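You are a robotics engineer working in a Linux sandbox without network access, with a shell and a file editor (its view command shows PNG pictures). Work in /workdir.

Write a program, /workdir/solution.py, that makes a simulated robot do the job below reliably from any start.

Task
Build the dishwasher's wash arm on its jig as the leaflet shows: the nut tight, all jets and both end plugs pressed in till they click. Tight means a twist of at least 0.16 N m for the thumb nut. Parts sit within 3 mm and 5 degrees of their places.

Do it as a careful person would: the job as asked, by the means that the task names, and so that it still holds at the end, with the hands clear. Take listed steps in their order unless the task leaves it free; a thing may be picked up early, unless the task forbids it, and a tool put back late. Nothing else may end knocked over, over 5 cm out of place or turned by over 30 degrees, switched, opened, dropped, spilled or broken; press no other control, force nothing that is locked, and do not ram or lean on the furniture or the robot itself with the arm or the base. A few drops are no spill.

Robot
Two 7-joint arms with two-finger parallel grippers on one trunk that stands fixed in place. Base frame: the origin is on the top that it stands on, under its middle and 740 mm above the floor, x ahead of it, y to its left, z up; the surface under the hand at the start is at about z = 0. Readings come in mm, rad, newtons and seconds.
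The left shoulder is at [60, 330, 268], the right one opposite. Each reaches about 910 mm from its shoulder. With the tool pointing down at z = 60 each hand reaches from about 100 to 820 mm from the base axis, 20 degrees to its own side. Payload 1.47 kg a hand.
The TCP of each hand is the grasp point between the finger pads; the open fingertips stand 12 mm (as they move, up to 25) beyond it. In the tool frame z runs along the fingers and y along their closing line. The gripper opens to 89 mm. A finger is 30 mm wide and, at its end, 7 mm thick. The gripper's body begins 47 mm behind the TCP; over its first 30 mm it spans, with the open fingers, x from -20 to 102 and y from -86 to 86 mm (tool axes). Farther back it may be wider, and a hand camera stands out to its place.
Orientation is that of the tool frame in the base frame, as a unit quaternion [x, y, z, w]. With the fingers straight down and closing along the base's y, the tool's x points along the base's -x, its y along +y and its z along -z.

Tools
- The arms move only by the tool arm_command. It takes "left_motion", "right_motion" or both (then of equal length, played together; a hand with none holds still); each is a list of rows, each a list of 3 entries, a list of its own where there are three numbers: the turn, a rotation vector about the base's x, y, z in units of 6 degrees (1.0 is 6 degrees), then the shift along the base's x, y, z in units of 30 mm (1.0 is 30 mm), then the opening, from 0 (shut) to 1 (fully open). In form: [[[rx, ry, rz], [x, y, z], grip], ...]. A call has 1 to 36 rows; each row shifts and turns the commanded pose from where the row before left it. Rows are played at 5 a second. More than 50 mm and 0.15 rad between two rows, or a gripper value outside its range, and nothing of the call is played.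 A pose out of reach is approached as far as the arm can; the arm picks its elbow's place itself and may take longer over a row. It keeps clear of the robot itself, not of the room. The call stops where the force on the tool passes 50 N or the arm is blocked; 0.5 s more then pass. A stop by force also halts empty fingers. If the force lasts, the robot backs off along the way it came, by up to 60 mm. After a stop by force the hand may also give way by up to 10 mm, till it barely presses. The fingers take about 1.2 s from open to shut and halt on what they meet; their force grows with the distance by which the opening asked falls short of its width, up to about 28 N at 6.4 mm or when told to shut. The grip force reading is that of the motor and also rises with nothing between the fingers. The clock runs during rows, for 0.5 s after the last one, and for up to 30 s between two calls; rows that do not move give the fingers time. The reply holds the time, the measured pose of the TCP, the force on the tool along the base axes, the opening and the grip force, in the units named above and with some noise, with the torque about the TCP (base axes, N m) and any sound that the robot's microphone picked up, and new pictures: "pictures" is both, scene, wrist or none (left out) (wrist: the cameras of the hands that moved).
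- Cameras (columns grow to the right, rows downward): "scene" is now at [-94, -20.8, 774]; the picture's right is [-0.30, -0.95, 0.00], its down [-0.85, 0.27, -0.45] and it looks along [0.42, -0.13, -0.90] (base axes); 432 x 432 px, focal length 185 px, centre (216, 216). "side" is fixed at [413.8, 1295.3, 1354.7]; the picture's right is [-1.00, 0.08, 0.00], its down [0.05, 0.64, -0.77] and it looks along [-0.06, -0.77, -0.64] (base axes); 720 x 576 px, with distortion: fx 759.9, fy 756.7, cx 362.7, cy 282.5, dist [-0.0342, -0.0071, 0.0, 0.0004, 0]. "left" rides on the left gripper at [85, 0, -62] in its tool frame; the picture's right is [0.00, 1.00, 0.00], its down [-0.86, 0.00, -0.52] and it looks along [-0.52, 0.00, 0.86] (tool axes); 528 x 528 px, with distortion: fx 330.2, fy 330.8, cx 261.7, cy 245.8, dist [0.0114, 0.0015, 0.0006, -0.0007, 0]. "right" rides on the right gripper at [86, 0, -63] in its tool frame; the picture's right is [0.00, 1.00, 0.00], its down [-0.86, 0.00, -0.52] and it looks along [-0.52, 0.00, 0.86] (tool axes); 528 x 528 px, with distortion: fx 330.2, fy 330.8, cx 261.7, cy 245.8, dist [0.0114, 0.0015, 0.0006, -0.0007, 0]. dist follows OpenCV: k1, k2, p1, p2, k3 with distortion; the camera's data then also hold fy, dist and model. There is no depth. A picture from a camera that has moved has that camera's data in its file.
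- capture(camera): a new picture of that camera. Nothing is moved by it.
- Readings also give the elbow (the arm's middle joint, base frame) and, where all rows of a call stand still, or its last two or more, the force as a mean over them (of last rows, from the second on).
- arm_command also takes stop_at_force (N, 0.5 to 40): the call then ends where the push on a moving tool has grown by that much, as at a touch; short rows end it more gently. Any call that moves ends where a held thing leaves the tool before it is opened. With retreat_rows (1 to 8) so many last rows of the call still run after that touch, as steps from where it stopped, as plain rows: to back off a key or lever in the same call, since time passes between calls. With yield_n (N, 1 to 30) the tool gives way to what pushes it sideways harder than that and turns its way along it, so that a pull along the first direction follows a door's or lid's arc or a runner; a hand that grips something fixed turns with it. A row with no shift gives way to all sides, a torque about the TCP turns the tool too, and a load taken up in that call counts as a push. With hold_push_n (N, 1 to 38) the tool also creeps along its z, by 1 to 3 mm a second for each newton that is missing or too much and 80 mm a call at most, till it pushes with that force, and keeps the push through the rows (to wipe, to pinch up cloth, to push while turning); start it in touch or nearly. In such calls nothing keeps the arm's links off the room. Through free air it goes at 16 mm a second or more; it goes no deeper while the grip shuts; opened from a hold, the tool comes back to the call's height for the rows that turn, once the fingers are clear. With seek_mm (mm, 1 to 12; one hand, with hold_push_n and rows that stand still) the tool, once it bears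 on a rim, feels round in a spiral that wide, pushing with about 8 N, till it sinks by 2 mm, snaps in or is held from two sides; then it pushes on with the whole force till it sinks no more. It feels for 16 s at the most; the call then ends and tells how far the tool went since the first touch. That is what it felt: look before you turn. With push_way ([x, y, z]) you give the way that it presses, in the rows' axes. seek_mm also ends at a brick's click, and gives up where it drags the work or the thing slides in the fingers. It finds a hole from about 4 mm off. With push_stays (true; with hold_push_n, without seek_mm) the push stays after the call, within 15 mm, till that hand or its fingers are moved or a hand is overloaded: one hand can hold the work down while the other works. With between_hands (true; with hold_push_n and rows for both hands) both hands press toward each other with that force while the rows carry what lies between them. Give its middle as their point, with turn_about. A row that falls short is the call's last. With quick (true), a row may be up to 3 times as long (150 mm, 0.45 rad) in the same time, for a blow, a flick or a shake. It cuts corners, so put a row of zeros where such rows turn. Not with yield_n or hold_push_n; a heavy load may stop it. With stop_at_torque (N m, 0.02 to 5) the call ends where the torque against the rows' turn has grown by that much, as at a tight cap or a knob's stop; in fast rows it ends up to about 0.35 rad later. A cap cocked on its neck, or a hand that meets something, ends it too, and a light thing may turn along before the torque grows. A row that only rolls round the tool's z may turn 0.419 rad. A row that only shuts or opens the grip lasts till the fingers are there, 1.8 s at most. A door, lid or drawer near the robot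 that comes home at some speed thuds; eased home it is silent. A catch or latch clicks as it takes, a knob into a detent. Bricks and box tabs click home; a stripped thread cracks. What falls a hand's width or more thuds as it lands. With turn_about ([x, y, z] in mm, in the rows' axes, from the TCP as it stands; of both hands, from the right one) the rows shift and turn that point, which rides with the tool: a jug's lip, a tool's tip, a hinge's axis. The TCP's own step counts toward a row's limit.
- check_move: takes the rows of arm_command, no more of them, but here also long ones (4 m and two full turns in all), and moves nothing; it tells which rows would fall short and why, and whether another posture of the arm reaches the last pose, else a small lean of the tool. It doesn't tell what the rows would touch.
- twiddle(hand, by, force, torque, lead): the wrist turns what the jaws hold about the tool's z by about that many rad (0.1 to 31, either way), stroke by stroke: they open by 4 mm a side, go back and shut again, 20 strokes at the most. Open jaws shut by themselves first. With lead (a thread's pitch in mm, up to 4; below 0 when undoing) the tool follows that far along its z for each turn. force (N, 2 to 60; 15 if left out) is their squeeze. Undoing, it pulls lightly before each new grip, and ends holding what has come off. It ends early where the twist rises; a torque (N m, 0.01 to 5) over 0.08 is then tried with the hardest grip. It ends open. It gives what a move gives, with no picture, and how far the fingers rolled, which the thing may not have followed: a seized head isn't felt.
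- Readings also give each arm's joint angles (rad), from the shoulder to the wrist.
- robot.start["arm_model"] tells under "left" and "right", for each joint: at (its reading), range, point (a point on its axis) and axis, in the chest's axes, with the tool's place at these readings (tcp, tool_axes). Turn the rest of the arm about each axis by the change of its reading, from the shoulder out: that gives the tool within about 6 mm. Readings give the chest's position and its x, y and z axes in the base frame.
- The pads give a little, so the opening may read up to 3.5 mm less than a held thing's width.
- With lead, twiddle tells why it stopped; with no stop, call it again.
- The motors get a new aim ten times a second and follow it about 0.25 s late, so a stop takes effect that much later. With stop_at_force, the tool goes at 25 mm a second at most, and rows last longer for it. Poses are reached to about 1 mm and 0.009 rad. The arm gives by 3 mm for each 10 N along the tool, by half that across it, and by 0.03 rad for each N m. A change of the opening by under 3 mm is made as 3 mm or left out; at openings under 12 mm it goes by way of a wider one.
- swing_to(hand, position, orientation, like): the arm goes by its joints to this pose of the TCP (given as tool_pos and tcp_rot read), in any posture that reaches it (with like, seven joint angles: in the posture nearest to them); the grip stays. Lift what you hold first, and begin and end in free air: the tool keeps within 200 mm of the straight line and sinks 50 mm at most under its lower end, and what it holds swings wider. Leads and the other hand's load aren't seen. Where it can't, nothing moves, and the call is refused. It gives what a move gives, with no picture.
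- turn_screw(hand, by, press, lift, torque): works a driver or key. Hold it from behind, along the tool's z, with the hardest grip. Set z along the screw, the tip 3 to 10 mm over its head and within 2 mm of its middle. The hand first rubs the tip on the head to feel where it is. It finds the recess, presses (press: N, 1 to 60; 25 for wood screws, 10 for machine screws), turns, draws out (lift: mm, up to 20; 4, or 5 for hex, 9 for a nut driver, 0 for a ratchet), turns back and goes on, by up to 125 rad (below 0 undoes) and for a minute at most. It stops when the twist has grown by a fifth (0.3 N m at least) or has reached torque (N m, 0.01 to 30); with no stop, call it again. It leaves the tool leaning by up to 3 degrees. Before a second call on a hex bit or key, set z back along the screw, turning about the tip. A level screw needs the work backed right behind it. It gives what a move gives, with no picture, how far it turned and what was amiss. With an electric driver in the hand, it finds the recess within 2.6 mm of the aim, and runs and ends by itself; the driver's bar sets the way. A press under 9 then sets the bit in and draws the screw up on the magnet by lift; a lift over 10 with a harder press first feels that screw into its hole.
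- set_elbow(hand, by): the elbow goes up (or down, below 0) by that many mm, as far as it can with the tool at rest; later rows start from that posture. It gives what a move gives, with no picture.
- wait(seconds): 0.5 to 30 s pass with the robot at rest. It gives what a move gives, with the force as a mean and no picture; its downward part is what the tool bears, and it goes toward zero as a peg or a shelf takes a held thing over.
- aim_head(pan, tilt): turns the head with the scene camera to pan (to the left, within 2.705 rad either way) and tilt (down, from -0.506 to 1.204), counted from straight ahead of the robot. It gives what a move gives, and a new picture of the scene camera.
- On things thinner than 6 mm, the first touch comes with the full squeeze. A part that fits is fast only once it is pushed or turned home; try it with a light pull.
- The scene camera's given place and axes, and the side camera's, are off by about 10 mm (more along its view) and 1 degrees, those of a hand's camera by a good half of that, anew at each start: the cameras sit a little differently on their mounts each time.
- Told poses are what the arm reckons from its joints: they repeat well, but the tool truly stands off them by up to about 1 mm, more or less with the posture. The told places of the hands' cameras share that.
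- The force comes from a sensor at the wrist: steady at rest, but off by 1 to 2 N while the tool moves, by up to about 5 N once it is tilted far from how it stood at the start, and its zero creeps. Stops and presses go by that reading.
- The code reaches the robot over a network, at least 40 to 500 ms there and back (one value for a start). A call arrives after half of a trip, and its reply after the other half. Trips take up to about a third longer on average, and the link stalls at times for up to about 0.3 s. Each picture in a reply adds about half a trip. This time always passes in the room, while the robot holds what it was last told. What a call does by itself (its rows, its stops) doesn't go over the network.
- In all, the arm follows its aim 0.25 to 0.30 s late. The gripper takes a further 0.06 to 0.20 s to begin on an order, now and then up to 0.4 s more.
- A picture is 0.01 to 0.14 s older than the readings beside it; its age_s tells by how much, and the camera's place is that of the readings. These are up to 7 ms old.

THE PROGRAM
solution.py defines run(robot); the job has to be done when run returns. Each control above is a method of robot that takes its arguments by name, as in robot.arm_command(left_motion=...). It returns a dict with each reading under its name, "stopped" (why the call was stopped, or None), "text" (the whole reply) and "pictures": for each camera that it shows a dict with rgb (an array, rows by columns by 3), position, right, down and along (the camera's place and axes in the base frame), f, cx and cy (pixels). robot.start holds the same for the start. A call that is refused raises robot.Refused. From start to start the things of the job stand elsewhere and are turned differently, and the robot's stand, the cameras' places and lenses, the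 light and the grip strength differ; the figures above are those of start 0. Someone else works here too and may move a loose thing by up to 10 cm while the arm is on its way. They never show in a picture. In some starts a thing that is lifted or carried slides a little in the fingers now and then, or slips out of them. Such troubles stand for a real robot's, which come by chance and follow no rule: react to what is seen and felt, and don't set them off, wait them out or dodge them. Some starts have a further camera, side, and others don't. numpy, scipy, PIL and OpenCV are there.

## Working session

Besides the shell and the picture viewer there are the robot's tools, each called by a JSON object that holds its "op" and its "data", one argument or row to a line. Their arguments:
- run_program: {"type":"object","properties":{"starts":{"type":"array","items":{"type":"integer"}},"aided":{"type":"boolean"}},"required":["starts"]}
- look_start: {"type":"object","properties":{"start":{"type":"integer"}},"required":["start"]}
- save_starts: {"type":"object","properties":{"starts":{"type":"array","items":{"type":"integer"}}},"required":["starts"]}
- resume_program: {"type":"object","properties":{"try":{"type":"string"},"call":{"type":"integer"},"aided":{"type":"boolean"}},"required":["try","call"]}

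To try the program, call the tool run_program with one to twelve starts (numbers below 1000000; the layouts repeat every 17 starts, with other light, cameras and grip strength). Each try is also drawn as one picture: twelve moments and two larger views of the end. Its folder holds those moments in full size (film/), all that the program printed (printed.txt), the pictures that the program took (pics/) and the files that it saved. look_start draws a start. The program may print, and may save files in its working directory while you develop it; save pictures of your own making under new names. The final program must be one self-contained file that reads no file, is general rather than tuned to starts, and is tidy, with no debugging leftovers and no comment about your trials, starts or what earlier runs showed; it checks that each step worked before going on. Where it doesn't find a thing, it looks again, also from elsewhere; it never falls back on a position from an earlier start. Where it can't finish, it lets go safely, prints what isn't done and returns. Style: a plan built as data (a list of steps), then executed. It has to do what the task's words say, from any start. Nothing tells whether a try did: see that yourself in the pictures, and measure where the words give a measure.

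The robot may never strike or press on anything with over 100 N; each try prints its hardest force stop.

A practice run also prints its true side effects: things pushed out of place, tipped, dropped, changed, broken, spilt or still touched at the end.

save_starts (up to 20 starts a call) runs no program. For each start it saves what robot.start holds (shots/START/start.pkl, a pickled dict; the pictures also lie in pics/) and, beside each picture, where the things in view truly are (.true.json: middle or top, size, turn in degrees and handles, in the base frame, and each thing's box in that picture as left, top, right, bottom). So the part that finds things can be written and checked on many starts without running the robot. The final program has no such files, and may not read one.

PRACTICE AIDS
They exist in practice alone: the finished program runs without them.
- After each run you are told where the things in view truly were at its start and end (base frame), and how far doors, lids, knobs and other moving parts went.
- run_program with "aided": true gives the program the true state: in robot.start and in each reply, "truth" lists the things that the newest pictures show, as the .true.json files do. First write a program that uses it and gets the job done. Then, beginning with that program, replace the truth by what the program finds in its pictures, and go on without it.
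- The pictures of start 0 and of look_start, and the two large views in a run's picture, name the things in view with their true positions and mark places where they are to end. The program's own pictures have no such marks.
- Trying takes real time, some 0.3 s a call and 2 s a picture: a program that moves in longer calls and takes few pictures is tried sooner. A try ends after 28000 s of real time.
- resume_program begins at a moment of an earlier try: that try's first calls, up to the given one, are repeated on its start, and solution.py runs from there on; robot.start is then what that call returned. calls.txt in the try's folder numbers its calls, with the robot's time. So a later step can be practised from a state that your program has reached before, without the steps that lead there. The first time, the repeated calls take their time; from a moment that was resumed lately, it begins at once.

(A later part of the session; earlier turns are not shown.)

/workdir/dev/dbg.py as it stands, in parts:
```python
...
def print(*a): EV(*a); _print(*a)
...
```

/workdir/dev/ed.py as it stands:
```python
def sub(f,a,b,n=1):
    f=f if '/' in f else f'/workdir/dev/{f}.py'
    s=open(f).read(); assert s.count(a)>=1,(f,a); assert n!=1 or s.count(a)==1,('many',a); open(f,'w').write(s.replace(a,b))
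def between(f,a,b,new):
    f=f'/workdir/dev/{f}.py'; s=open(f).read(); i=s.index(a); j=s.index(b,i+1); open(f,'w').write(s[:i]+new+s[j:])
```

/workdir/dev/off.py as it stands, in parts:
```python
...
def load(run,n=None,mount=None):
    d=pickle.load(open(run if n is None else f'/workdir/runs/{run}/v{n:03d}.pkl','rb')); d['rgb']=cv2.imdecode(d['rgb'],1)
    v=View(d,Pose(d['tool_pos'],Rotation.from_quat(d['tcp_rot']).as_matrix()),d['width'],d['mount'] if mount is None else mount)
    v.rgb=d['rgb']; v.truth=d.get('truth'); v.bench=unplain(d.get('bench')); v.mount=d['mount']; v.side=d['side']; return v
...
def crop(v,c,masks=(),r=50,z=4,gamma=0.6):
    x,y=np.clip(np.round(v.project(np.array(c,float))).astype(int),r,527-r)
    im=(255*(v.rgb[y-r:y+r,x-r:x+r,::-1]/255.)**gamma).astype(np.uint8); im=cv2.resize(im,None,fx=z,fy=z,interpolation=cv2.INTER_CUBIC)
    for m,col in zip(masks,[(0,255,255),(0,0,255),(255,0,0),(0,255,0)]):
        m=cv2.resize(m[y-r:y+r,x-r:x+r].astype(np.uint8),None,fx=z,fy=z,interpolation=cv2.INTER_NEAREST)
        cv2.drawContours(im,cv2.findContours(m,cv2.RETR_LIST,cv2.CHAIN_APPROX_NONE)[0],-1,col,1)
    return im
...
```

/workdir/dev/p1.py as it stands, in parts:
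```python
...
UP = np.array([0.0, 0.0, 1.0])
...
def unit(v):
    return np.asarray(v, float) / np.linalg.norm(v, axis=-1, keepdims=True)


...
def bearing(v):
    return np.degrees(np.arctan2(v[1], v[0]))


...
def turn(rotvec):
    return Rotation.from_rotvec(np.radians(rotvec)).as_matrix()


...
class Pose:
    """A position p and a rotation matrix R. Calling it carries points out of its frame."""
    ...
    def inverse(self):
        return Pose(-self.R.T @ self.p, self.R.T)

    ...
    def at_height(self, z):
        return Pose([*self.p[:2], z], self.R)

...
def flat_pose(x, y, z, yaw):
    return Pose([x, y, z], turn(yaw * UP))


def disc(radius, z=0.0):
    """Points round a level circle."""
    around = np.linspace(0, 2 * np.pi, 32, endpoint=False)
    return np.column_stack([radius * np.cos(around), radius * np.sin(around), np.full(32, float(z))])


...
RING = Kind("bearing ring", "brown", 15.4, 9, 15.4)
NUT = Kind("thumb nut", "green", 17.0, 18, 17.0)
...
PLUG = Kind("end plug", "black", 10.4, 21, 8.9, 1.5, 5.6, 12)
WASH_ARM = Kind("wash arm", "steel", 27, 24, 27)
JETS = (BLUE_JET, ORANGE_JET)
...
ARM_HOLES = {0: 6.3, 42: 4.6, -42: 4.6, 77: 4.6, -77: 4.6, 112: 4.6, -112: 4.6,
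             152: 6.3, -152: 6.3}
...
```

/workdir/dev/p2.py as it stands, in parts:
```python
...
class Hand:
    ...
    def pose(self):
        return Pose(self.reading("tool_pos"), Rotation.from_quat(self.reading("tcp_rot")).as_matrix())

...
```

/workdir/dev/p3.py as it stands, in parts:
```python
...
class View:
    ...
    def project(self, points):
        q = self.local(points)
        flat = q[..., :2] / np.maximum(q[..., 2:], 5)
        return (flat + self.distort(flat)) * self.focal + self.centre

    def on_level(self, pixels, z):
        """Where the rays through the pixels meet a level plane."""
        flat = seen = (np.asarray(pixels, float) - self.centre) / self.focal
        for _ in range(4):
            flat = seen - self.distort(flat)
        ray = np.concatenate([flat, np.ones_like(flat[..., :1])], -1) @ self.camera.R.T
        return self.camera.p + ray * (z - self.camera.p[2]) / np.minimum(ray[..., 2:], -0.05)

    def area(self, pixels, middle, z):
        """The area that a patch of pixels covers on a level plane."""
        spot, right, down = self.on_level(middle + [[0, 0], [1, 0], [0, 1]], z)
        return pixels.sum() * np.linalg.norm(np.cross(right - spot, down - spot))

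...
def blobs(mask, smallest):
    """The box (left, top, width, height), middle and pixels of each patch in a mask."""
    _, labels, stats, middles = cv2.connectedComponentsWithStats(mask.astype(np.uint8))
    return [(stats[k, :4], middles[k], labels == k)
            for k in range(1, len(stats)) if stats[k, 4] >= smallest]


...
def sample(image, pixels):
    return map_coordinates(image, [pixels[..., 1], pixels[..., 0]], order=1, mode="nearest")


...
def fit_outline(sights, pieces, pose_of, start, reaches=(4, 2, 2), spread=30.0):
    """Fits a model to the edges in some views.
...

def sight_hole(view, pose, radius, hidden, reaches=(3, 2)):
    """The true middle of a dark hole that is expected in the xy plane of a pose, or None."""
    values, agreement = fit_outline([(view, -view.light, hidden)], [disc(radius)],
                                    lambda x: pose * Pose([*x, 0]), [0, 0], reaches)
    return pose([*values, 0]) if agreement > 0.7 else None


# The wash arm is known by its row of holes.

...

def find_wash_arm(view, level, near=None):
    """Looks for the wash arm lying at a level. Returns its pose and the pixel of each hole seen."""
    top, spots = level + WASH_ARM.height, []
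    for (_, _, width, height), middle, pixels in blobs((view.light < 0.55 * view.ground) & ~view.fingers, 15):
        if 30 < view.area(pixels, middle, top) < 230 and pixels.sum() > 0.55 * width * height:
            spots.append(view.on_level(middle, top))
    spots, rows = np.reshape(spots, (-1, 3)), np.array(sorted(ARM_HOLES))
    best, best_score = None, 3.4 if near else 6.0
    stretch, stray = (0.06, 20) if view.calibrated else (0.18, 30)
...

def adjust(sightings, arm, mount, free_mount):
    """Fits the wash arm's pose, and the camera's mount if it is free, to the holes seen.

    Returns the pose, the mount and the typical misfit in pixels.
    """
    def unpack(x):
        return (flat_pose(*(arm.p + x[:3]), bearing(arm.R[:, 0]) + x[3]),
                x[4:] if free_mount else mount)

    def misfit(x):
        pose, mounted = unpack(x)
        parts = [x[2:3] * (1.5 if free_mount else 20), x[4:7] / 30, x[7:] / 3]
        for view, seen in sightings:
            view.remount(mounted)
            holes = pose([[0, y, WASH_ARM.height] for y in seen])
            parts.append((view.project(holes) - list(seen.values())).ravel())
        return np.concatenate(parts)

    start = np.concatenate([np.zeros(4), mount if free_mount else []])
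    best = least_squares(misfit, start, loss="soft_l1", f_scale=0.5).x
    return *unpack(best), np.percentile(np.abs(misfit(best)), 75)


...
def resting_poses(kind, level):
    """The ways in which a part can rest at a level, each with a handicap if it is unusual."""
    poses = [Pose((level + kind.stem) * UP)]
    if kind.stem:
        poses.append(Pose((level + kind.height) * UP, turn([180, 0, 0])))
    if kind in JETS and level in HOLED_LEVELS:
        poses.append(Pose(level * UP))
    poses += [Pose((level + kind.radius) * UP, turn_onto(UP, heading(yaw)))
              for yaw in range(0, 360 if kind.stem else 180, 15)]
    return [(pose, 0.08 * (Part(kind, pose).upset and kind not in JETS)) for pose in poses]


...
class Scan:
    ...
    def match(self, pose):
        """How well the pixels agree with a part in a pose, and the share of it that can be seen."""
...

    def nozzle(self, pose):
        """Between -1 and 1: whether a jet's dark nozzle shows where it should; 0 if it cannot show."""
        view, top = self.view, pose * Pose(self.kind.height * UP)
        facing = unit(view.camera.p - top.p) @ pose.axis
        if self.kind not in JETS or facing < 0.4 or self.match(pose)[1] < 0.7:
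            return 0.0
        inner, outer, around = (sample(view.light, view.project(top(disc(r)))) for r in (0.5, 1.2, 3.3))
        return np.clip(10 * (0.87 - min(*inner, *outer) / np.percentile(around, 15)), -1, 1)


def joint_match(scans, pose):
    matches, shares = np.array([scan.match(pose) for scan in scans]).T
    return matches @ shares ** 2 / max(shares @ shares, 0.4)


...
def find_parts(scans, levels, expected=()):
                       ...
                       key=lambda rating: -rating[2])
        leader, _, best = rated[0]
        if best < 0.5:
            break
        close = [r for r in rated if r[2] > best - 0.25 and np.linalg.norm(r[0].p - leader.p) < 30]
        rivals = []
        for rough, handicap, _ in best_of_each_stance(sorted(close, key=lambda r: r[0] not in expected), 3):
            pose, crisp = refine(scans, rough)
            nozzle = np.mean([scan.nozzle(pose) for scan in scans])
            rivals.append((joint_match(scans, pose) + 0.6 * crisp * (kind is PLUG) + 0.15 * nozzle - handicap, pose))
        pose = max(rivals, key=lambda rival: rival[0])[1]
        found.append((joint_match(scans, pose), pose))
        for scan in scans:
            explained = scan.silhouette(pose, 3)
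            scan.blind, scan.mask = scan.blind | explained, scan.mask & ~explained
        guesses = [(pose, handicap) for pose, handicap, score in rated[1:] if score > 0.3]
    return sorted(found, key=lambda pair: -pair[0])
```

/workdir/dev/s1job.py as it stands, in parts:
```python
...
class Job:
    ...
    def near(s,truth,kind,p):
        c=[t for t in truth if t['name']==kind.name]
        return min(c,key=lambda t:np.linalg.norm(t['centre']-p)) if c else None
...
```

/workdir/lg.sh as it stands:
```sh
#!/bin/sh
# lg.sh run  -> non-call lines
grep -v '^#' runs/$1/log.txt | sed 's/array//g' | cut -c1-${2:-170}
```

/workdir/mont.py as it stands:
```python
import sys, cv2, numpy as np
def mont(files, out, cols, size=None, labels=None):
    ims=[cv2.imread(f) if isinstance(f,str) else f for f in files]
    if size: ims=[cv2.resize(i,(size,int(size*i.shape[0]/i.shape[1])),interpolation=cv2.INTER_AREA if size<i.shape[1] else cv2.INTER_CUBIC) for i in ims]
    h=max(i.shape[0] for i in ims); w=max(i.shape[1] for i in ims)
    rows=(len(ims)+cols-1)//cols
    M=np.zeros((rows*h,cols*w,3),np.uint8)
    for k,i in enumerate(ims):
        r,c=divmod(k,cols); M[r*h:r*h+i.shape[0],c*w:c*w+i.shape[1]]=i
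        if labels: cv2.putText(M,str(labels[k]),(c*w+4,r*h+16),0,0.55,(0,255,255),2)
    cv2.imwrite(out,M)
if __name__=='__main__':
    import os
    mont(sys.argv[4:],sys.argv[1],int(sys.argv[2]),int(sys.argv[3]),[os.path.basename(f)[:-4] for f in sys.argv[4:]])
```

```bash
cd /workdir && grep -n "twidd" runs/022_start44/log.txt | cut -c1-420 | sed 's/ j\[[^]]*\]//; s/ e\[[^]]*\]//' | head -12; echo; grep -n "twidd" runs/022_start54/log.txt | cut -c1-420 | sed 's/ j\[[^]]*\]//; s/ e\[[^]]*\]//' | head; grep -n -B12 -m1 "twidd" runs/022_start44/log.txt | sed 's/ j\[[^]]*\]//; s/ e\[[^]]*\]//' | cut -c1-220;  grep -n -B6 -m1 "twidd" runs/022_start54/log.txt | sed 's/ j\[[^]]*\]//; s/ e\[[^]]*\]//' | cut -c1-220
```

```text
193:#186 318.4 l twidd n0 by=31 force=20 torque=0.25 lead=1.25 p[ 329.8 -201.   105.5] a[-71.2   0.5  -0.1] F[-0.3 -0.4 -0.1] w53.1 fingers rolled: 18.5 strokes: 7
194:#187 382.4 l twidd n0 by=31 force=20 torque=0.25 lead=1.25 p[ 330.7 -198.8  105.8] a[-71.6   0.7  -0.8] F[-0.1 -0.7  0.1] w51.9 fingers rolled: 15.708 strokes: 6
195:#188 446.4 l twidd n0 by=31 force=20 torque=0.25 lead=1.25 p[ 330.5 -199.7  107.7] a[-71.9  -0.   -0.7] F[ 0.  -0.6  0. ] w51.9 fingers rolled: 15.708 strokes: 6
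196:#189 510.2 l twidd n0 by=31 force=20 torque=0.25 lead=1.25 p[ 330.5 -199.2  109.1] a[-72.3  -0.2  -0.9] F[ 0.  -0.4  0. ] w52.8 fingers rolled: 15.708 strokes: 6
227:#216 623.0 l twidd n0 by=31 force=20 torque=0.25 lead=1.25 p[ 329.6 -200.   101.1] a[-70.6   0.3   0.4] F[-0.1 -0.5  0. ] w53.9 fingers rolled: 18.5 strokes: 7
228:#217 686.9 l twidd n0 by=31 force=20 torque=0.25 lead=1.25 p[ 331.3 -200.   102.5] a[-71.    0.6   0.1] F[ 0.  -0.5 -0.1] w53.9 fingers rolled: 15.708 strokes: 6
229:#218 750.8 l twidd n0 by=31 force=20 torque=0.25 lead=1.25 p[ 329.9 -198.7  103.6] a[-71.    0.7  -0.5] F[ 0.  -0.5 -0.2] w53.9 fingers rolled: 15.708 strokes: 6
230:#219 814.4 l twidd n0 by=31 force=20 torque=0.25 lead=1.25 p[ 330.5 -198.7  104.6] a[-71.9   0.6  -1. ] F[ 0.1 -0.6 -0.2] w53.9 fingers rolled: 15.708 strokes: 6
260:#245 922.8 l twidd n0 by=31 force=20 torque=0.25 lead=1.25 p[ 330.2 -200.7  101.3] a[-70.6   0.2   0.5] F[ 0.1 -0.8  0.3] w53.6 fingers rolled: 18.5 strokes: 7
261:#246 986.7 l twidd n0 by=31 force=20 torque=0.25 lead=1.25 p[ 330.2 -199.3  100.5] a[-71.4   0.9   0.2] F[ 0.  -0.7  0.1] w53.6 fingers rolled: 15.708 strokes: 6
262:#247 1050.8 l twidd n0 by=31 force=20 torque=0.25 lead=1.25 p[ 329.9 -199.7  100.9] a[-71.6   0.8   0.1] F[ 0.2 -0.8 -0.5] w53.1 fingers rolled: 15.708 strokes: 6
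263:#248 1114.5 l twidd n0 by=31 force=20 torque=0.25 lead=1.25 p[ 329.6 -199.9  101.8] a[-72.2   1.3  -0.2] F[ 0.1 -1.  -0.1] w51.9 fingers rolled: 15.708 strokes: 6

115:#111 256.8 l twidd n0 by=31 force=20 torque=0.25 lead=1.25 p[ 329.7 -200.1  105.9] a[-70.1   0.4   0.4] F[0.4 0.3 0. ] w54.1 fingers rolled: 18.5 strokes: 7
116:#112 322.5 l twidd n0 by=31 force=20 torque=0.25 lead=1.25 p[ 329.9 -200.4  103.2] a[-69.6   0.2   0.3] F[0.3 0.2 0. ] w53.7 fingers rolled: 15.708 strokes: 6
117:#113 358.7 l twidd n0 by=31 force=20 torque=0.25 lead=1.25 p[ 329.7 -199.9  102.7] a[91.7  0.1 -0.8] F[0.2 0.2 0. ] w53.0 fingers rolled: 3.176 strokes: 4 stopped: the twist at the wrist rose to the torque asked for
181-#176 237.6 l arm_c n18  p[142.9 -20.4 119.9] a[179.7  -0.2  -0.3] F[-0.2 -0.2  0.2] w48.7
182-#177 capture camera=left
183-found thumb nut 1 0.90[143.9 -19.    0. ]
184-sight thumb nut [143.9 -19.    0. ] ax[0. 0. 1.] d[1.4 1.1 0. ] err[ 1.9 -0.   0. ] tilt180 yaw-123.0
185-#178 239.3 l arm_c n3  p[143.9 -19.4  57.1] a[-179.9    0.1    0.1] F[ 0.  -0.2 -0.2] w48.7
186-#179 241.8 l arm_c n9 stop_at_force=6 p[143.8 -19.   28.7] a[-179.9    0.     0.1] F[ 0.1 -0.4  0.4] w48.7
187-#180 243.7 l arm_c n3  p[143.8 -19.   28.7] a[-179.9    0.     0.1] F[ 0.1 -0.4  0.5] w36.0
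188-gripped thumb nut  [143.9 -19.    0. ] ax [0. 0. 1.] tool [-179.9    0.     0.1] w 36.0
189-#181 245.0 l arm_c n3  p[144.1 -19.   75.1] a[-179.9    0.5    0.1] F[-0.3 -0.3 -0.3] w36.0
190-#183 249.7 l arm_c n19  p[ 330.4 -200.4  125.4] a[90.  -0.5  0.2] F[-0.1 -0.2  0. ] w35.1
191-#184 250.8 l arm_c n2  p[ 329.7 -200.1  121.8] a[90.   0.1 -0.2] F[ 0.  -0.3 -0.1] w35.1
192-#185 252.9 l arm_c n7 stop_at_force=4 p[ 330.  -200.5  104.8] a[90.  -0.  -0.2] F[ 0.4 -3.   0.6] w35.1
193:#186 318.4 l twidd n0 by=31 force=20 torque=0.25 lead=1.25 p[ 329.8 -201.   105.5] a[-71.2   0.5  -0.1] F[-0.3 -0.4 -0.1] w53.1 fingers rolled: 18.5 strokes: 7
109-#104 174.0 l arm_c n3  p[481.2 130.7  75.1] a[75.   0.1 -0.1] F[ 0.2  0.1 -0.3] w35.7
110-#106 179.4 l arm_c n20  p[ 330.9 -200.8  125.6] a[90.2 -0.2  0.2] F[ 0.1  0.1 -0.1] w35.7
111-#107 180.8 l arm_c n2  p[ 329.8 -200.7  122. ] a[90.2  0.2 -0. ] F[ 0.3 -0.1 -0.1] w35.7
112-#108 182.8 l arm_c n7 stop_at_force=4 p[ 330.1 -200.8  112.4] a[90.2  0.3 -0. ] F[0.1 0.7 0.2] w35.7 stopped in row 6 (left hand): the force on the tool changed by as much as was asked
113-#109 189.0 l arm_c n3 hold_push_n=8 seek_mm=3 p[ 330.2 -199.7  109. ] a[90.   0.4  0.1] F[0.  0.3 0.6] w35.7 the left tool went since the first touch: [-0.1, 1.1, -3.1] stopped in row 3 (left hand): it sank and bears
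114-#110 190.5 l arm_c n3 stop_at_force=4 p[ 330.2 -199.7  109. ] a[90.   0.4  0.1] F[-0.1 -0.1  0.3] w35.7 stopped in row 3 (left hand): the force on the tool changed by as much as was asked
115:#111 256.8 l twidd n0 by=31 force=20 torque=0.25 lead=1.25 p[ 329.7 -200.1  105.9] a[-70.1   0.4   0.4] F[0.4 0.3 0. ] w54.1 fingers rolled: 18.5 strokes: 7
```

```bash
cd /workdir && cat dev/off.py | head -60; cat pv.py; ls runs/022_start44/*.pkl | head -40 | xargs -n1 basename | tr '\n' ' '
```

```text
import sys,pickle,glob,time,os
sys.path.insert(0,'/workdir'); sys.path.insert(0,'/workdir/dev')
for f in ('p1','p2','p3','p4'): exec(compile(open(f'/workdir/dev/{f}.py').read(),f,'exec'))
from mont import mont
np.set_printoptions(precision=2,suppress=True,linewidth=170)
KINDS={k.name:k for k in (RING,NUT,PLUG,BLUE_JET,ORANGE_JET,WASH_ARM)}
def unplain(o):
    if isinstance(o,tuple) and len(o)==2 and isinstance(o[0],str):
        if o[0]=='Kind': return KINDS[o[1]]
        x=object.__new__(globals()[o[0]]); x.__dict__.update({k:unplain(v) for k,v in o[1].items()})
        if o[0]=='Solid': x.low,x.high=x.hull.min(0),x.hull.max(0)
        if o[0]=='Bench': x.arm=next(p for p in x.parts if p.kind is WASH_ARM)
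        return x
    return [unplain(v) for v in o] if isinstance(o,list) else o
def load(run,n=None,mount=None):
    d=pickle.load(open(run if n is None else f'/workdir/runs/{run}/v{n:03d}.pkl','rb')); d['rgb']=cv2.imdecode(d['rgb'],1)
    v=View(d,Pose(d['tool_pos'],Rotation.from_quat(d['tcp_rot']).as_matrix()),d['width'],d['mount'] if mount is None else mount)
    v.rgb=d['rgb']; v.truth=d.get('truth'); v.bench=unplain(d.get('bench')); v.mount=d['mount']; v.side=d['side']; return v
def show(v,masks=(),gamma=0.7):
    im=(255*(v.rgb[:,:,::-1]/255.)**gamma).astype(np.uint8).copy()
    for m,c in zip(masks,[(0,255,255),(0,0,255),(0,255,0),(255,0,255),(255,255,0)]*9):
        cv2.drawContours(im,cv2.findContours(m.astype(np.uint8),cv2.RETR_LIST,cv2.CHAIN_APPROX_NONE)[0],-1,c,1)
    return im
def crop(v,c,masks=(),r=50,z=4,gamma=0.6):
    x,y=np.clip(np.round(v.project(np.array(c,float))).astype(int),r,527-r)
    im=(255*(v.rgb[y-r:y+r,x-r:x+r,::-1]/255.)**gamma).astype(np.uint8); im=cv2.resize(im,None,fx=z,fy=z,interpolation=cv2.INTER_CUBIC)
    for m,col in zip(masks,[(0,255,255),(0,0,255),(255,0,0),(0,255,0)]):
        m=cv2.resize(m[y-r:y+r,x-r:x+r].astype(np.uint8),None,fx=z,fy=z,interpolation=cv2.INTER_NEAREST)
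        cv2.drawContours(im,cv2.findContours(m,cv2.RETR_LIST,cv2.CHAIN_APPROX_NONE)[0],-1,col,1)
    return im
def true_pose(t):
    k=KINDS[t['name']]; c=np.array(t['centre'],float)
    R=turn_onto(UP,-heading(t['yaw']+90)) if k is PLUG else np.eye(3)
    return Pose(c-R@k.middle,R)
import sys,pickle,cv2,numpy as np,glob
from mont import mont
cols=int(sys.argv[1]); size=int(sys.argv[2]); run=None; ims=[]; lab=[]
for a in sys.argv[3:]:
    if not a.isdigit(): run=a; continue
    d=pickle.load(open(f'runs/{run}/v{int(a):03d}.pkl','rb'))
    ims.append(cv2.rotate(cv2.imdecode(d['rgb'],1)[:,:,::-1].copy(),cv2.ROTATE_180)); lab.append(f'{run[-7:]} {a}')
mont(ims,'v/a.png',cols,size,lab)
v007.pkl v010.pkl v014.pkl v017.pkl v021.pkl v025.pkl v029.pkl v033.pkl v036.pkl v041.pkl v054.pkl v059.pkl v077.pkl v082.pkl v101.pkl v107.pkl v120.pkl v126.pkl v132.pkl v138.pkl v146.pkl v163.pkl v169.pkl v172.pkl v177.pkl v191.pkl v199.pkl v202.pkl v206.pkl v212.pkl v221.pkl v229.pkl v232.pkl v236.pkl v241.pkl v250.pkl v259.pkl v262.pkl v266.pkl v271.pkl 
```

```bash
cd /workdir && cat > dev/t19.py <<'E'
exec(open('/workdir/dev/off.py').read())
ims=[];lab=[]
for n in (120,132,138,146,163,169,172,177,191,202):
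    v=load('022_start44',n)
    T=[t for t in v.truth or [] if t['name']=='thumb nut']
    if not T: continue
    ims.append(crop(v,T[0]['centre'],r=50,z=4)); lab.append(f"{n} tilt{T[0]['tilt']}")
mont(ims,'v/a.png',5,400,lab)
E
python3 dev/t19.py
```

```text
(no output)
```

View /workdir/v/a.png

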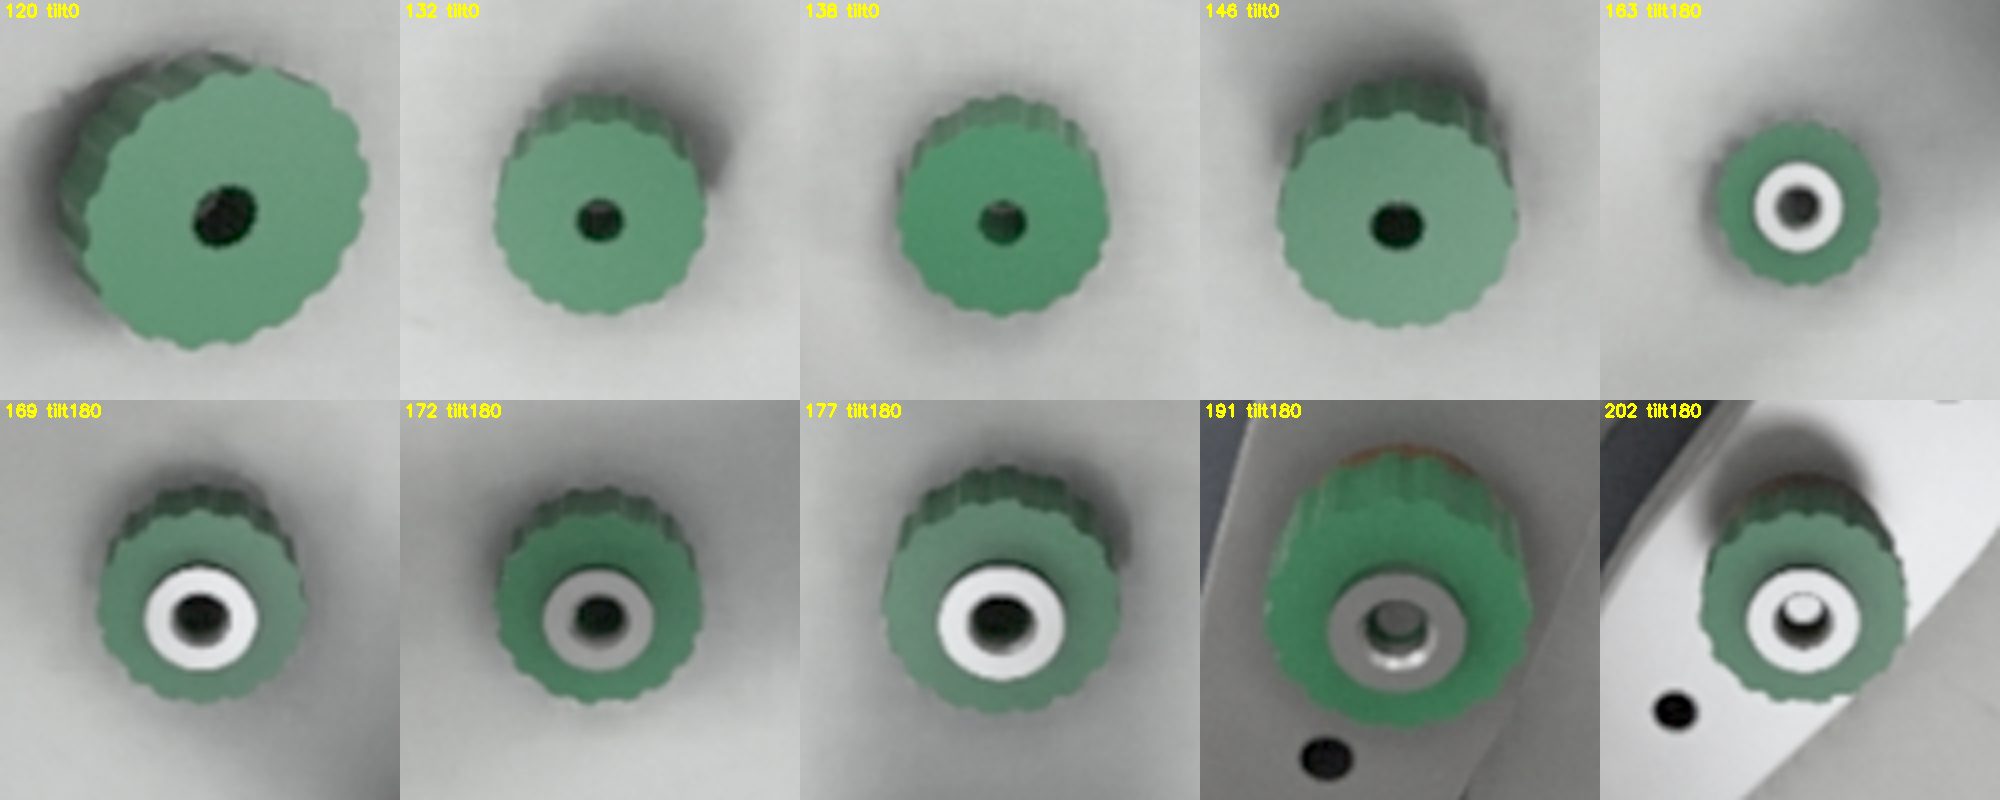

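```bash
cd /workdir && for r in 53 57 58 59; do echo "--- $r"; ./lg.sh 022_start$r 170 | grep -A22 "== wash arm" | grep -v "^adjust" | head -24; done; cat dev/slips.py; grep -l "wash arm slipped" runs/*/log.txt
```

```text
--- 53
== wash arm cpu 8
sight wash arm [ 206.6 -241.6    0. ] ax[0. 0. 1.] d[ 0.1 -0.4  0. ] err[0.6 0.4 0. ] tilt0 yaw85.0
gripped wash arm  [ 206.6 -241.6    0. ] ax [0. 0. 1.] tool [ 85.4 -13.7   0.1] w 53.9
!! INJECTED drop of wash arm at [ 207.4 -237.5  150. ]
!! wash arm: the wash arm slipped out
sight wash arm [ 206.9 -241.6    0. ] ax[0. 0. 1.] d[  -0.2    0.4 -122.5] err[-0.1  0.4  0. ] tilt0 yaw85.0
sight wash arm [ 206.8 -241.5    0. ] ax[0. 0. 1.] d[-0.1  0.1  0. ] err[-0.2  0.5 -0. ] tilt0 yaw85.0
sight wash arm [ 207.4 -241.7    0. ] ax[0. 0. 1.] d[ 0.6 -0.2  0. ] err[0.4 0.3 0. ] tilt0 yaw85.0
gripped wash arm  [ 207.4 -241.7    0. ] ax [0. 0. 1.] tool [ 85.2 -13.8   0.1] w 53.9
!! INJECTED drop of wash arm at [ 277.  -240.6  149.8]
!! wash arm: the wash arm slipped out
sight wash arm None
sight wash arm None
sight wash arm None
sight wash arm None
--- 57
== wash arm cpu 13
sight wash arm [ 284.9 -245.7    0. ] ax[0. 0. 1.] d[ 0.2 -0.2  0. ] err[0.9 0.3 0. ] tilt0 yaw-94.0
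gripped wash arm  [ 284.9 -245.7    0. ] ax [0. 0. 1.] tool [86.1  0.1 -0.1] w 54.1
!! INJECTED drop of wash arm at [ 284.9 -245.9   98. ]
!! wash arm: the wash arm slipped out
sight wash arm [ 292.1 -247.     0. ] ax[0. 0. 1.] d[  7.2  -1.3 -72.1] err[ 1.1 -0.   0. ] tilt0 yaw-95.0
sight wash arm [ 292.1 -247.     0. ] ax[0. 0. 1.] d[-0.1  0.1  0. ] err[1.1 0.  0. ] tilt0 yaw-95.0
!! wash arm: the wash arm is out of reach
sight wash arm [ 291.8 -247.     0. ] ax[0. 0. 1.] d[ 1.1 -0.1  0. ] err[ 0.8 -0.   0. ] tilt0 yaw-95.0
sight wash arm [ 292.1 -247.     0. ] ax[0. 0. 1.] d[0.3 0.  0. ] err[1.1 0.  0. ] tilt0 yaw-95.0
!! wash arm: the wash arm is out of reach
sight wash arm [ 291.9 -247.     0. ] ax[0. 0. 1.] d[-0.2 -0.   0. ] err[ 0.9 -0.   0. ] tilt0 yaw-95.0
sight wash arm [ 291.9 -247.     0. ] ax[0. 0. 1.] d[ 0. -0.  0.] err[ 0.9 -0.  -0. ] tilt0 yaw-95.0
!! wash arm: the wash arm is out of reach
--- 58
== wash arm cpu 11
sight wash arm [ 236.7 -280.2    0. ] ax[0. 0. 1.] d[ 0.2 -0.1  0. ] err[-0.3 -0.2  0. ] tilt0 yaw-75.0
gripped wash arm  [ 236.7 -280.2    0. ] ax [0. 0. 1.] tool [105.   -0.1   0.2] w 54.1
!! INJECTED drop of wash arm at [ 330.1 -260.8  123. ]
!! wash arm: the wash arm slipped out
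sight wash arm None
sight wash arm None
sight wash arm None
sight wash arm None
sight wash arm None
sight wash arm None
sight wash arm None
sight wash arm None
sight wash arm None
sight wash arm None
sight wash arm None
sight wash arm None
sight wash arm None
sight wash arm None
sight wash arm None
sight wash arm None
sight wash arm None
--- 59
== wash arm cpu 8
sight wash arm [ 231.7 -282.9    0. ] ax[0. 0. 1.] d[-0.1  0.2  0. ] err[-0.3  0.1  0. ] tilt0 yaw-103.0
gripped wash arm  [ 231.7 -282.9    0. ] ax [0. 0. 1.] tool [ 76.8 -14.1   0. ] w 54.0
!! INJECTED drop of wash arm at [ 303.5 -246.4  125. ]
!! wash arm: the wash arm slipped out
sight wash arm [ 308.6 -250.4    0. ] ax[0. 0. 1.] d[  5.1  -0.1 -96.9] err[-0.4 -0.4 -0. ] tilt0 yaw-94.0
sight wash arm [ 308.8 -250.4    0. ] ax[0. 0. 1.] d[ 0.1 -0.   0. ] err[-0.2 -0.4  0. ] tilt0 yaw-94.0
!! wash arm: the wash arm is out of reach
sight wash arm [ 308.6 -250.3    0. ] ax[0. 0. 1.] d[-0.   0.6  0. ] err[-0.4 -0.3 -0. ] tilt0 yaw-94.0
sight wash arm [ 308.6 -250.4    0. ] ax[0. 0. 1.] d[ 0.  -0.1  0. ] err[-0.4 -0.4 -0. ] tilt0 yaw-94.0
!! wash arm: the wash arm is out of reach
sight wash arm [ 308.5 -250.5    0. ] ax[0. 0. 1.] d[-0.1 -0.2  0. ] err[-0.5 -0.5 -0. ] tilt0 yaw-94.0
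sight wash arm [ 308.8 -250.7    0. ] ax[0. 0. 1.] d[ 0.2 -0.2  0. ] err[-0.2 -0.7  0. ] tilt0 yaw-94.0
!! wash arm: the wash arm is out of reach
import sys,glob,re,collections
n=0
for f in sorted(sum([glob.glob(f'/workdir/runs/{g}/log.txt') for g in sys.argv[1:]],[])):
    L=open(f).read().split('\n'); n+=1; out=[]
    for i,l in enumerate(L):
        if 'slipped out' in l and 'INJECTED' not in L[i-1]:
            p=re.search(r' p\[([^]]*)\]',L[i-1]); nxt=next((x for x in L[i:] if x.startswith('sight') and 'None' not in x),'')
            m=re.search(r'\[([^]]*)\].*tilt(\d+)',nxt)
            f3=lambda s:','.join(str(round(float(x))) for x in s.split())
            out.append(f"{re.search('the (.*) slipped',l).group(1)} @{f3(p.group(1)) if p else '?'} -> {f3(m.group(1))+' t'+m.group(2) if m else '?'}")
    if out: print(f.split('/')[-2],'; '.join(out))
print(n,'runs')
runs/012_start24/log.txt
runs/016_start29/log.txt
runs/018_start39/log.txt
runs/020_start44/log.txt
runs/022_start53/log.txt
runs/022_start57/log.txt
runs/022_start58/log.txt
runs/022_start59/log.txt
runs/022_start60/log.txt
```

```bash
cd /workdir && python3 dev/slips.py '01*' '02*'; for r in 012_start24 016_start29 018_start39 020_start44 022_start60; do echo "--- $r"; grep -B4 -m1 "wash arm slipped" runs/$r/log.txt | sed 's/ j\[[^]]*\]//; s/ e\[[^]]*\]//' | cut -c1-230; done
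```

```text
012_start24 {self.part.kind.name} @? -> ?; wash arm @? -> ?
016_start28 bearing ring @444,-250,124 -> 454,-250,0 t0
016_start29 wash arm @321,-258,150 -> 247,-266,0 t0; wash arm @248,-267,72 -> 248,-267,0 t0; blue jet @447,-561,83 -> 368,-562,24 t90
016_start35 blue jet @335,-158,112 -> 321,-177,10 t180
016_start36 blue jet @444,-292,114 -> 455,-383,8 t90
017_start35 blue jet @304,-391,83 -> 302,-284,8 t90
017_start36 bearing ring @456,-134,73 -> 465,-64,0 t0; end plug @304,-325,75 -> 286,-248,10 t90
018_start35 blue jet @302,-150,83 -> 303,-175,8 t90
018_start39 wash arm @306,-217,115 -> 269,-227,0 t0; orange jet @332,83,96 -> 318,63,10 t90
020_start44 wash arm @272,-210,150 -> 213,-229,0 t0; orange jet @392,-466,83 -> 325,-467,16 t0
020_start46 thumb nut @319,-248,122 -> 380,-249,72 t0
021_start44 orange jet @347,-400,113 -> 333,-398,16 t90
021_start51 blue jet @337,-469,83 -> 337,-471,26 t0
021_start53 blue jet @303,-136,111 -> 308,-237,8 t90; blue jet @445,-327,84 -> 438,-420,8 t90; blue jet @458,-459,83 -> 436,-518,24 t78
70 runs
--- 012_start24
    reply = self.order("arm_command", **{f"{self.side}_motion": rows[first:first + 36]},
                       **options)
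  File "solution.py", line 297, in order
    raise Dropped(f"the {self.part.kind.name} slipped out")
<run_path>.Dropped: the wash arm slipped out
--- 016_start29
#62 92.7 l arm_c n8 stop_at_force=6 p[ 245.9 -266.5   25.1] a[101.   -0.2  -0.1] F[ 0.3 -0.4 -0.4] w67.6
#63 94.3 l arm_c n3  p[ 245.8 -266.2   25.3] a[101.   -0.2  -0.1] F[ 0.4 -0.6  0.2] w54.1
#64 95.5 l arm_c n3  p[ 245.  -265.8   72. ] a[101.1  -0.2  -0.1] F[ 0.1 -0.3 -3.7] w54.1
#66 97.4 l arm_c n9  p[ 320.7 -257.6  150.5] a[94.5 -0.2  0.3] F[ 0.2 -0.3 -0.5] w17.9 heard: thud stopped in row 6 (left hand): the held thing left the tool
!! wash arm: the wash arm slipped out
--- 018_start39
#73 93.5 l arm_c n3  p[ 250.9 -230.4   24.6] a[100.9  -0.1  -0.1] F[ 0.4 -0.3  0.6] w54.0
gripped wash arm  [ 251.1 -231.     0. ] ax [0. 0. 1.] tool [100.9  -0.1  -0.1] w 54.0
#74 94.7 l arm_c n3  p[ 251.  -230.3   70.9] a[100.9  -0.1  -0.1] F[ 0.1 -0.2 -3.1] w54.0
#76 96.1 l arm_c n9  p[ 306.5 -217.1  115. ] a[89.7  0.1  0.1] F[ 0.4  0.4 -0.3] w30.0 stopped in row 4 (left hand): the held thing left the tool
!! wash arm: the wash arm slipped out
--- 020_start44
#93 123.4 l arm_c n3  p[ 213.8 -225.5   27.7] a[ 87.4 -14.1   0.1] F[-0.4 -0.5  0. ] w53.9
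gripped wash arm  [ 213.2 -229.9    0. ] ax [0. 0. 1.] tool [ 87.4 -14.1   0.1] w 53.9
#94 124.7 l arm_c n3  p[ 214.4 -225.2   74. ] a[ 87.4 -13.9   0.1] F[-0.3 -0.1 -3.4] w53.9
#96 126.8 l arm_c n9  p[ 271.8 -209.9  150.3] a[ 88.5 -13.9   0.1] F[-0.1 -0.2 -0.3] w4.9 heard: thud stopped in row 6 (left hand): the held thing left the tool
!! wash arm: the wash arm slipped out
--- 022_start60
#101 134.6 l arm_c n1  p[ 267.6 -238.2   48.5] a[99.7  0.1 -0.2] F[-0.3 -0.1 -3.4] w54.1
#102 136.2 l arm_c n3  p[ 267.8 -238.8   49. ] a[99.7  0.1 -0.2] F[ 0.   0.1 -0.3] w64.5
#103 138.2 l arm_c n3  p[ 267.8 -238.8   48.9] a[99.7  0.1 -0.2] F[-0.3  0.1 -0.4] w0.0
!! INJECTED drop of wash arm at [ 267.8 -238.8   48.9]
!! wash arm: the wash arm slipped out
```

```bash
cd /workdir && for r in 53 58; do grep -n "capture\|INJECT" runs/022_start$r/log.txt | grep -A9 INJECT | tail -10 | cut -c1-40 | tr '\n' ' '; echo; done; grep "^jig" runs/022_start5[38]/log.txt
```

```text
98:!! INJECTED drop of wash arm at [ 277 103:#100 capture camera=left 108:#104 capture camera=left 112:#107 capture camera=left 117:#110 capture camera=left 121:#114 capture camera=left 127:#119 capture camera=left 133:#124 capture camera=left 138:#128 capture camera=left 143:#132 capture camera=left 
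94:!! INJECTED drop of wash arm at [ 330 100:#97 capture camera=left 104:#101 capture camera=left 119:#116 capture camera=left 129:#126 capture camera=left 133:#130 capture camera=left 137:#134 capture camera=left 141:#138 capture camera=left 144:#141 capture camera=left 147:#144 capture camera=left 
runs/022_start53/log.txt:jig [ 380.2 -249.4    0. ] 0.06 clutter [(array([ 360.2, -514.4]), 92), (array([396. , 257.3]), 86), (array([-69.8, 265.6]), 87), (array([390.2, 380.6]), 56), (array([-94.8, 415.6]), 48)]
runs/022_start58/log.txt:jig [ 379.7 -250.1    0. ] -0.01 clutter [(array([ 304.7, -510.1]), 52), (array([401.7, 251. ]), 79), (array([391.8, 387.8]), 58)]
```

```bash
cd /workdir && python3 pv.py 4 480 022_start53 100 104 107 110 022_start58 97 101 116 126; python3 - <<'E'
exec(open('/workdir/dev/off.py').read())
for r,n in (('022_start53',100),('022_start58',97),('022_start58',101)):
    print([t for t in load(r,n).truth if t['name']=='wash arm'])
E
```

```text
[{'name': 'wash arm', 'centre': [278.0, -246.0, 22.0], 'size': [380.0, 54.0, 24.0], 'yaw': 88.0, 'tilt': 3, 'foot_top_z': [0.0, 43.0]}]
[{'name': 'wash arm', 'centre': [267.0, -260.0, 27.0], 'size': [380.0, 54.0, 24.0], 'yaw': -89.0, 'tilt': 90, 'foot_top_z': [0.0, 54.0]}]
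[{'name': 'wash arm', 'centre': [267.0, -260.0, 27.0], 'size': [380.0, 54.0, 24.0], 'yaw': -89.0, 'tilt': 90, 'foot_top_z': [0.0, 54.0]}]
```

View /workdir/v/a.png

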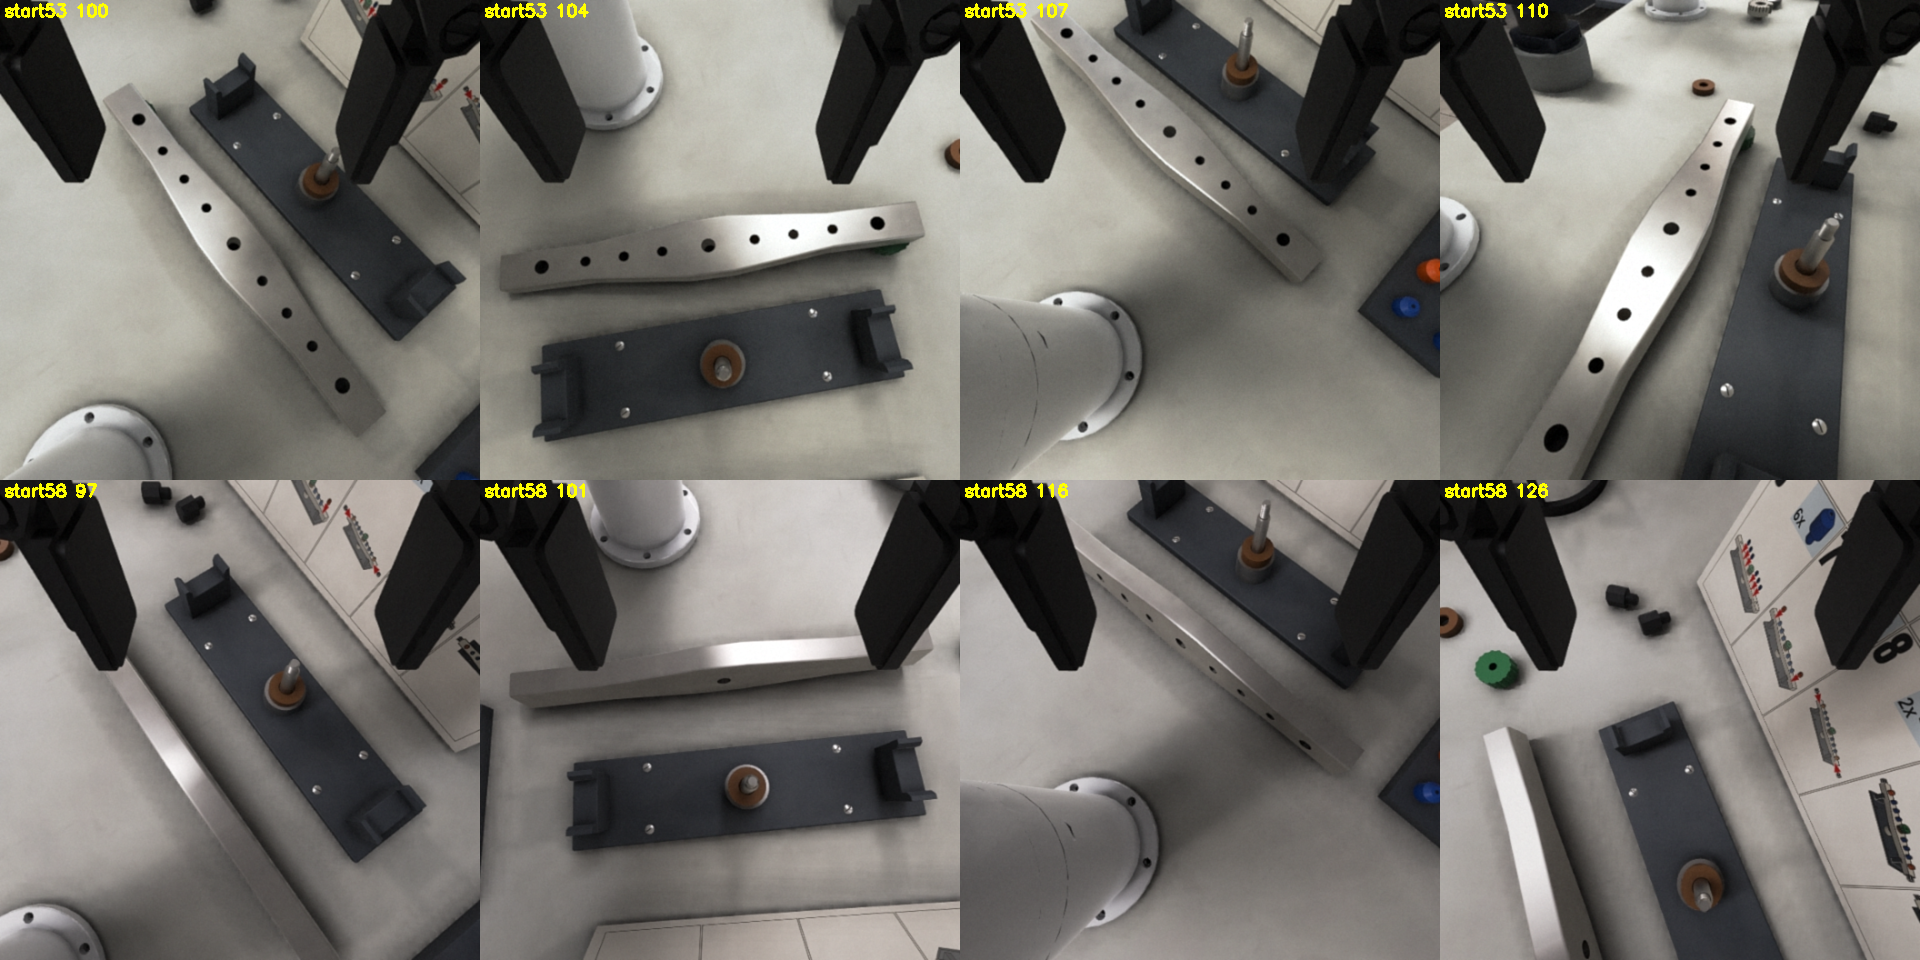

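```bash
cd /workdir && cat dev/ed.py && cp -r dev dev_bak7
cat > /tmp/e1.py <<'E'
exec(open('/workdir/dev/ed.py').read())
between('p3','def find_wash_arm(view','def adjust(','''def find_hole_row(view, top, near, stretch, warps=(0,)):
    """Looks for the row of holes at about a height. Returns the pose of its middle and the spot of each hole seen.

    The row may seem longer or shorter by `stretch`, and foreshortened by one of the `warps`.
    """
    spots = []
    for (_, _, width, height), middle, pixels in blobs((view.light < 0.55 * view.ground) & ~view.fingers, 15):
        if 30 < view.area(pixels, middle, top) < 230 and pixels.sum() > 0.55 * width * height:
            spots.append(view.on_level(middle, top))
    spots, rows = np.reshape(sorted(spots, key=lambda spot: spot[1]), (-1, 3)), np.array(sorted(ARM_HOLES))
    row, seen, best = None, {}, 3.4 if near else 6.0
    for (a, b), (first, last) in itertools.product(itertools.combinations(spots, 2), itertools.combinations(rows, 2)):
        misfit, shares = abs(np.linalg.norm(b - a) / (last - first) - 1), (rows - first) / (last - first)
        for warp in warps if last - first >= 100 and misfit < stretch else ():
            holes = a + np.outer(shares * (1 + warp) / (1 + warp * shares), b - a)
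            gaps = np.linalg.norm(holes[:, None] - spots, axis=2)
            score = np.maximum(1 - (gaps.min(1) / 4) ** 2, 0).sum() - misfit
            stray = np.linalg.norm((holes[4] - near.p)[:2]) if near else 0
            if score > best and stray < (20 if view.calibrated else 30):
                sign = -1 if near and near.R[:, 1] @ (b - a) < 0 else 1
                row, best = flat_pose(*holes[4], bearing(sign * (b - a)) - 90), score
                seen = {sign * y: spots[gap.argmin()] for y, gap in zip(rows, gaps) if gap.min() < 4}
    return row, seen


def find_wash_arm(view, level, near=None):
    """Looks for the wash arm lying flat at a level. Returns its pose and the pixel of each hole seen."""
    row, spots = find_hole_row(view, level + WASH_ARM.height, near, 0.06 if view.calibrated else 0.18)
    middles = {y: sight_hole(view, Pose(spot), ARM_HOLES[y]) for y, spot in spots.items()}
    seen = {y: view.project(middle) for y, middle in middles.items() if middle is not None}
    return (row.at_height(level), seen) if len(seen) >= 3 else (None, {})


def find_wash_arm_askew(view):
    """The pose of the wash arm if it leans on something or stands on its edge, or None."""
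    row, spots = find_hole_row(view, 45, None, 0.25, np.linspace(-0.2, 0.2, 9))
    if len(spots) < 7:
        return None

    def pose_of(x):
        return row * Pose(x[:3], turn([x[3], 0, x[4]]))

    def holes_seen(face):
        return sum(sight_hole(view, face * Pose([0, y, 0]), ARM_HOLES[y]) is not None for y in spots)

    holes, pixels = [[0, y, 0] for y in spots], view.project(list(spots.values()))
    fit = least_squares(lambda x: (view.project(pose_of(x)(holes)) - pixels).ravel(), np.zeros(5))
    face = pose_of(fit.x)
    if abs(face.p[2] - WASH_ARM.radius) < 3:
        sideways = 90 * np.sign(face.inverse()(view.camera.p)[0])
        face = max(face, face * Pose(R=turn([0, sideways, 0])), key=holes_seen)
    return face * Pose(-WASH_ARM.height * UP) if np.abs(fit.fun).max() < 1.5 else None


''')
between('p3','def sight_hole(','# The wash arm is known','''def sight_hole(view, pose, radius):
    """The true middle of a dark hole that is expected in the xy plane of a pose, or None."""
    values, agreement = fit_outline([(view, -view.light, view.fingers)], [disc(radius)],
                                    lambda x: pose * Pose([*x, 0]), [0, 0], (3, 2))
    return pose([*values, 0]) if agreement > 0.7 else None


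''')
sub('p3','''    if kind.stem:
        poses.append(Pose((level + kind.height)''','''    if kind is not RING:
        poses.append(Pose((level + kind.height)''')
sub('p3','range(0, 360 if kind.stem else 180, 15)','range(0, 180 if kind is RING else 360, 15)')
between('p3','    def nozzle(','def joint_match','''    def marking(self, pose):
        """Between -1 and 1: whether the face in sight looks right; 0 if that cannot be told.

        A jet has a dark nozzle on top, and the nut has a steel boss underneath.
        """
        view, top = self.view, pose * Pose(self.kind.height * UP)
        facing = unit(view.camera.p - top.p) @ pose.axis
        if self.match(pose)[1] < 0.7:
            return 0.0
        if self.kind in JETS and facing > 0.4:
            inner, outer, around = (sample(view.light, view.project(top(disc(r)))) for r in (0.5, 1.2, 3.3))
            return np.clip(10 * (0.87 - min(*inner, *outer) / np.percentile(around, 15)), -1, 1)
        if self.kind is NUT and abs(facing) > 0.3:
            face = top if facing > 0 else pose
            return np.mean(np.sign(facing * sample(self.image, view.project(face(disc(7))))))
        return 0.0


''')
sub('p3','''            nozzle = np.mean([scan.nozzle(pose) for scan in scans])
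            rivals.append((joint_match(scans, pose) + 0.6 * crisp * (kind is PLUG) + 0.15 * nozzle - handicap, pose))''','''            details = 0.6 * crisp if kind is PLUG else 0.15 * np.mean([scan.marking(pose) for scan in scans])
            rivals.append((joint_match(scans, pose) + details - handicap, pose))''')
E
python3 /tmp/e1.py; grep -n "sight_hole\|nozzle" dev/p*.py dev/t1[458].py
```

```text
def sub(f,a,b,n=1):
    f=f if '/' in f else f'/workdir/dev/{f}.py'
    s=open(f).read(); assert s.count(a)>=1,(f,a); assert n!=1 or s.count(a)==1,('many',a); open(f,'w').write(s.replace(a,b))
def between(f,a,b,new):
    f=f'/workdir/dev/{f}.py'; s=open(f).read(); i=s.index(a); j=s.index(b,i+1); open(f,'w').write(s[:i]+new+s[j:])
dev/p3.py:169:def sight_hole(view, pose, radius):
dev/p3.py:210:    middles = {y: sight_hole(view, Pose(spot), ARM_HOLES[y]) for y, spot in spots.items()}
dev/p3.py:225:        return sum(sight_hole(view, face * Pose([0, y, 0]), ARM_HOLES[y]) is not None for y in spots)
dev/p3.py:416:        A jet has a dark nozzle on top, and the nut has a steel boss underneath.
```

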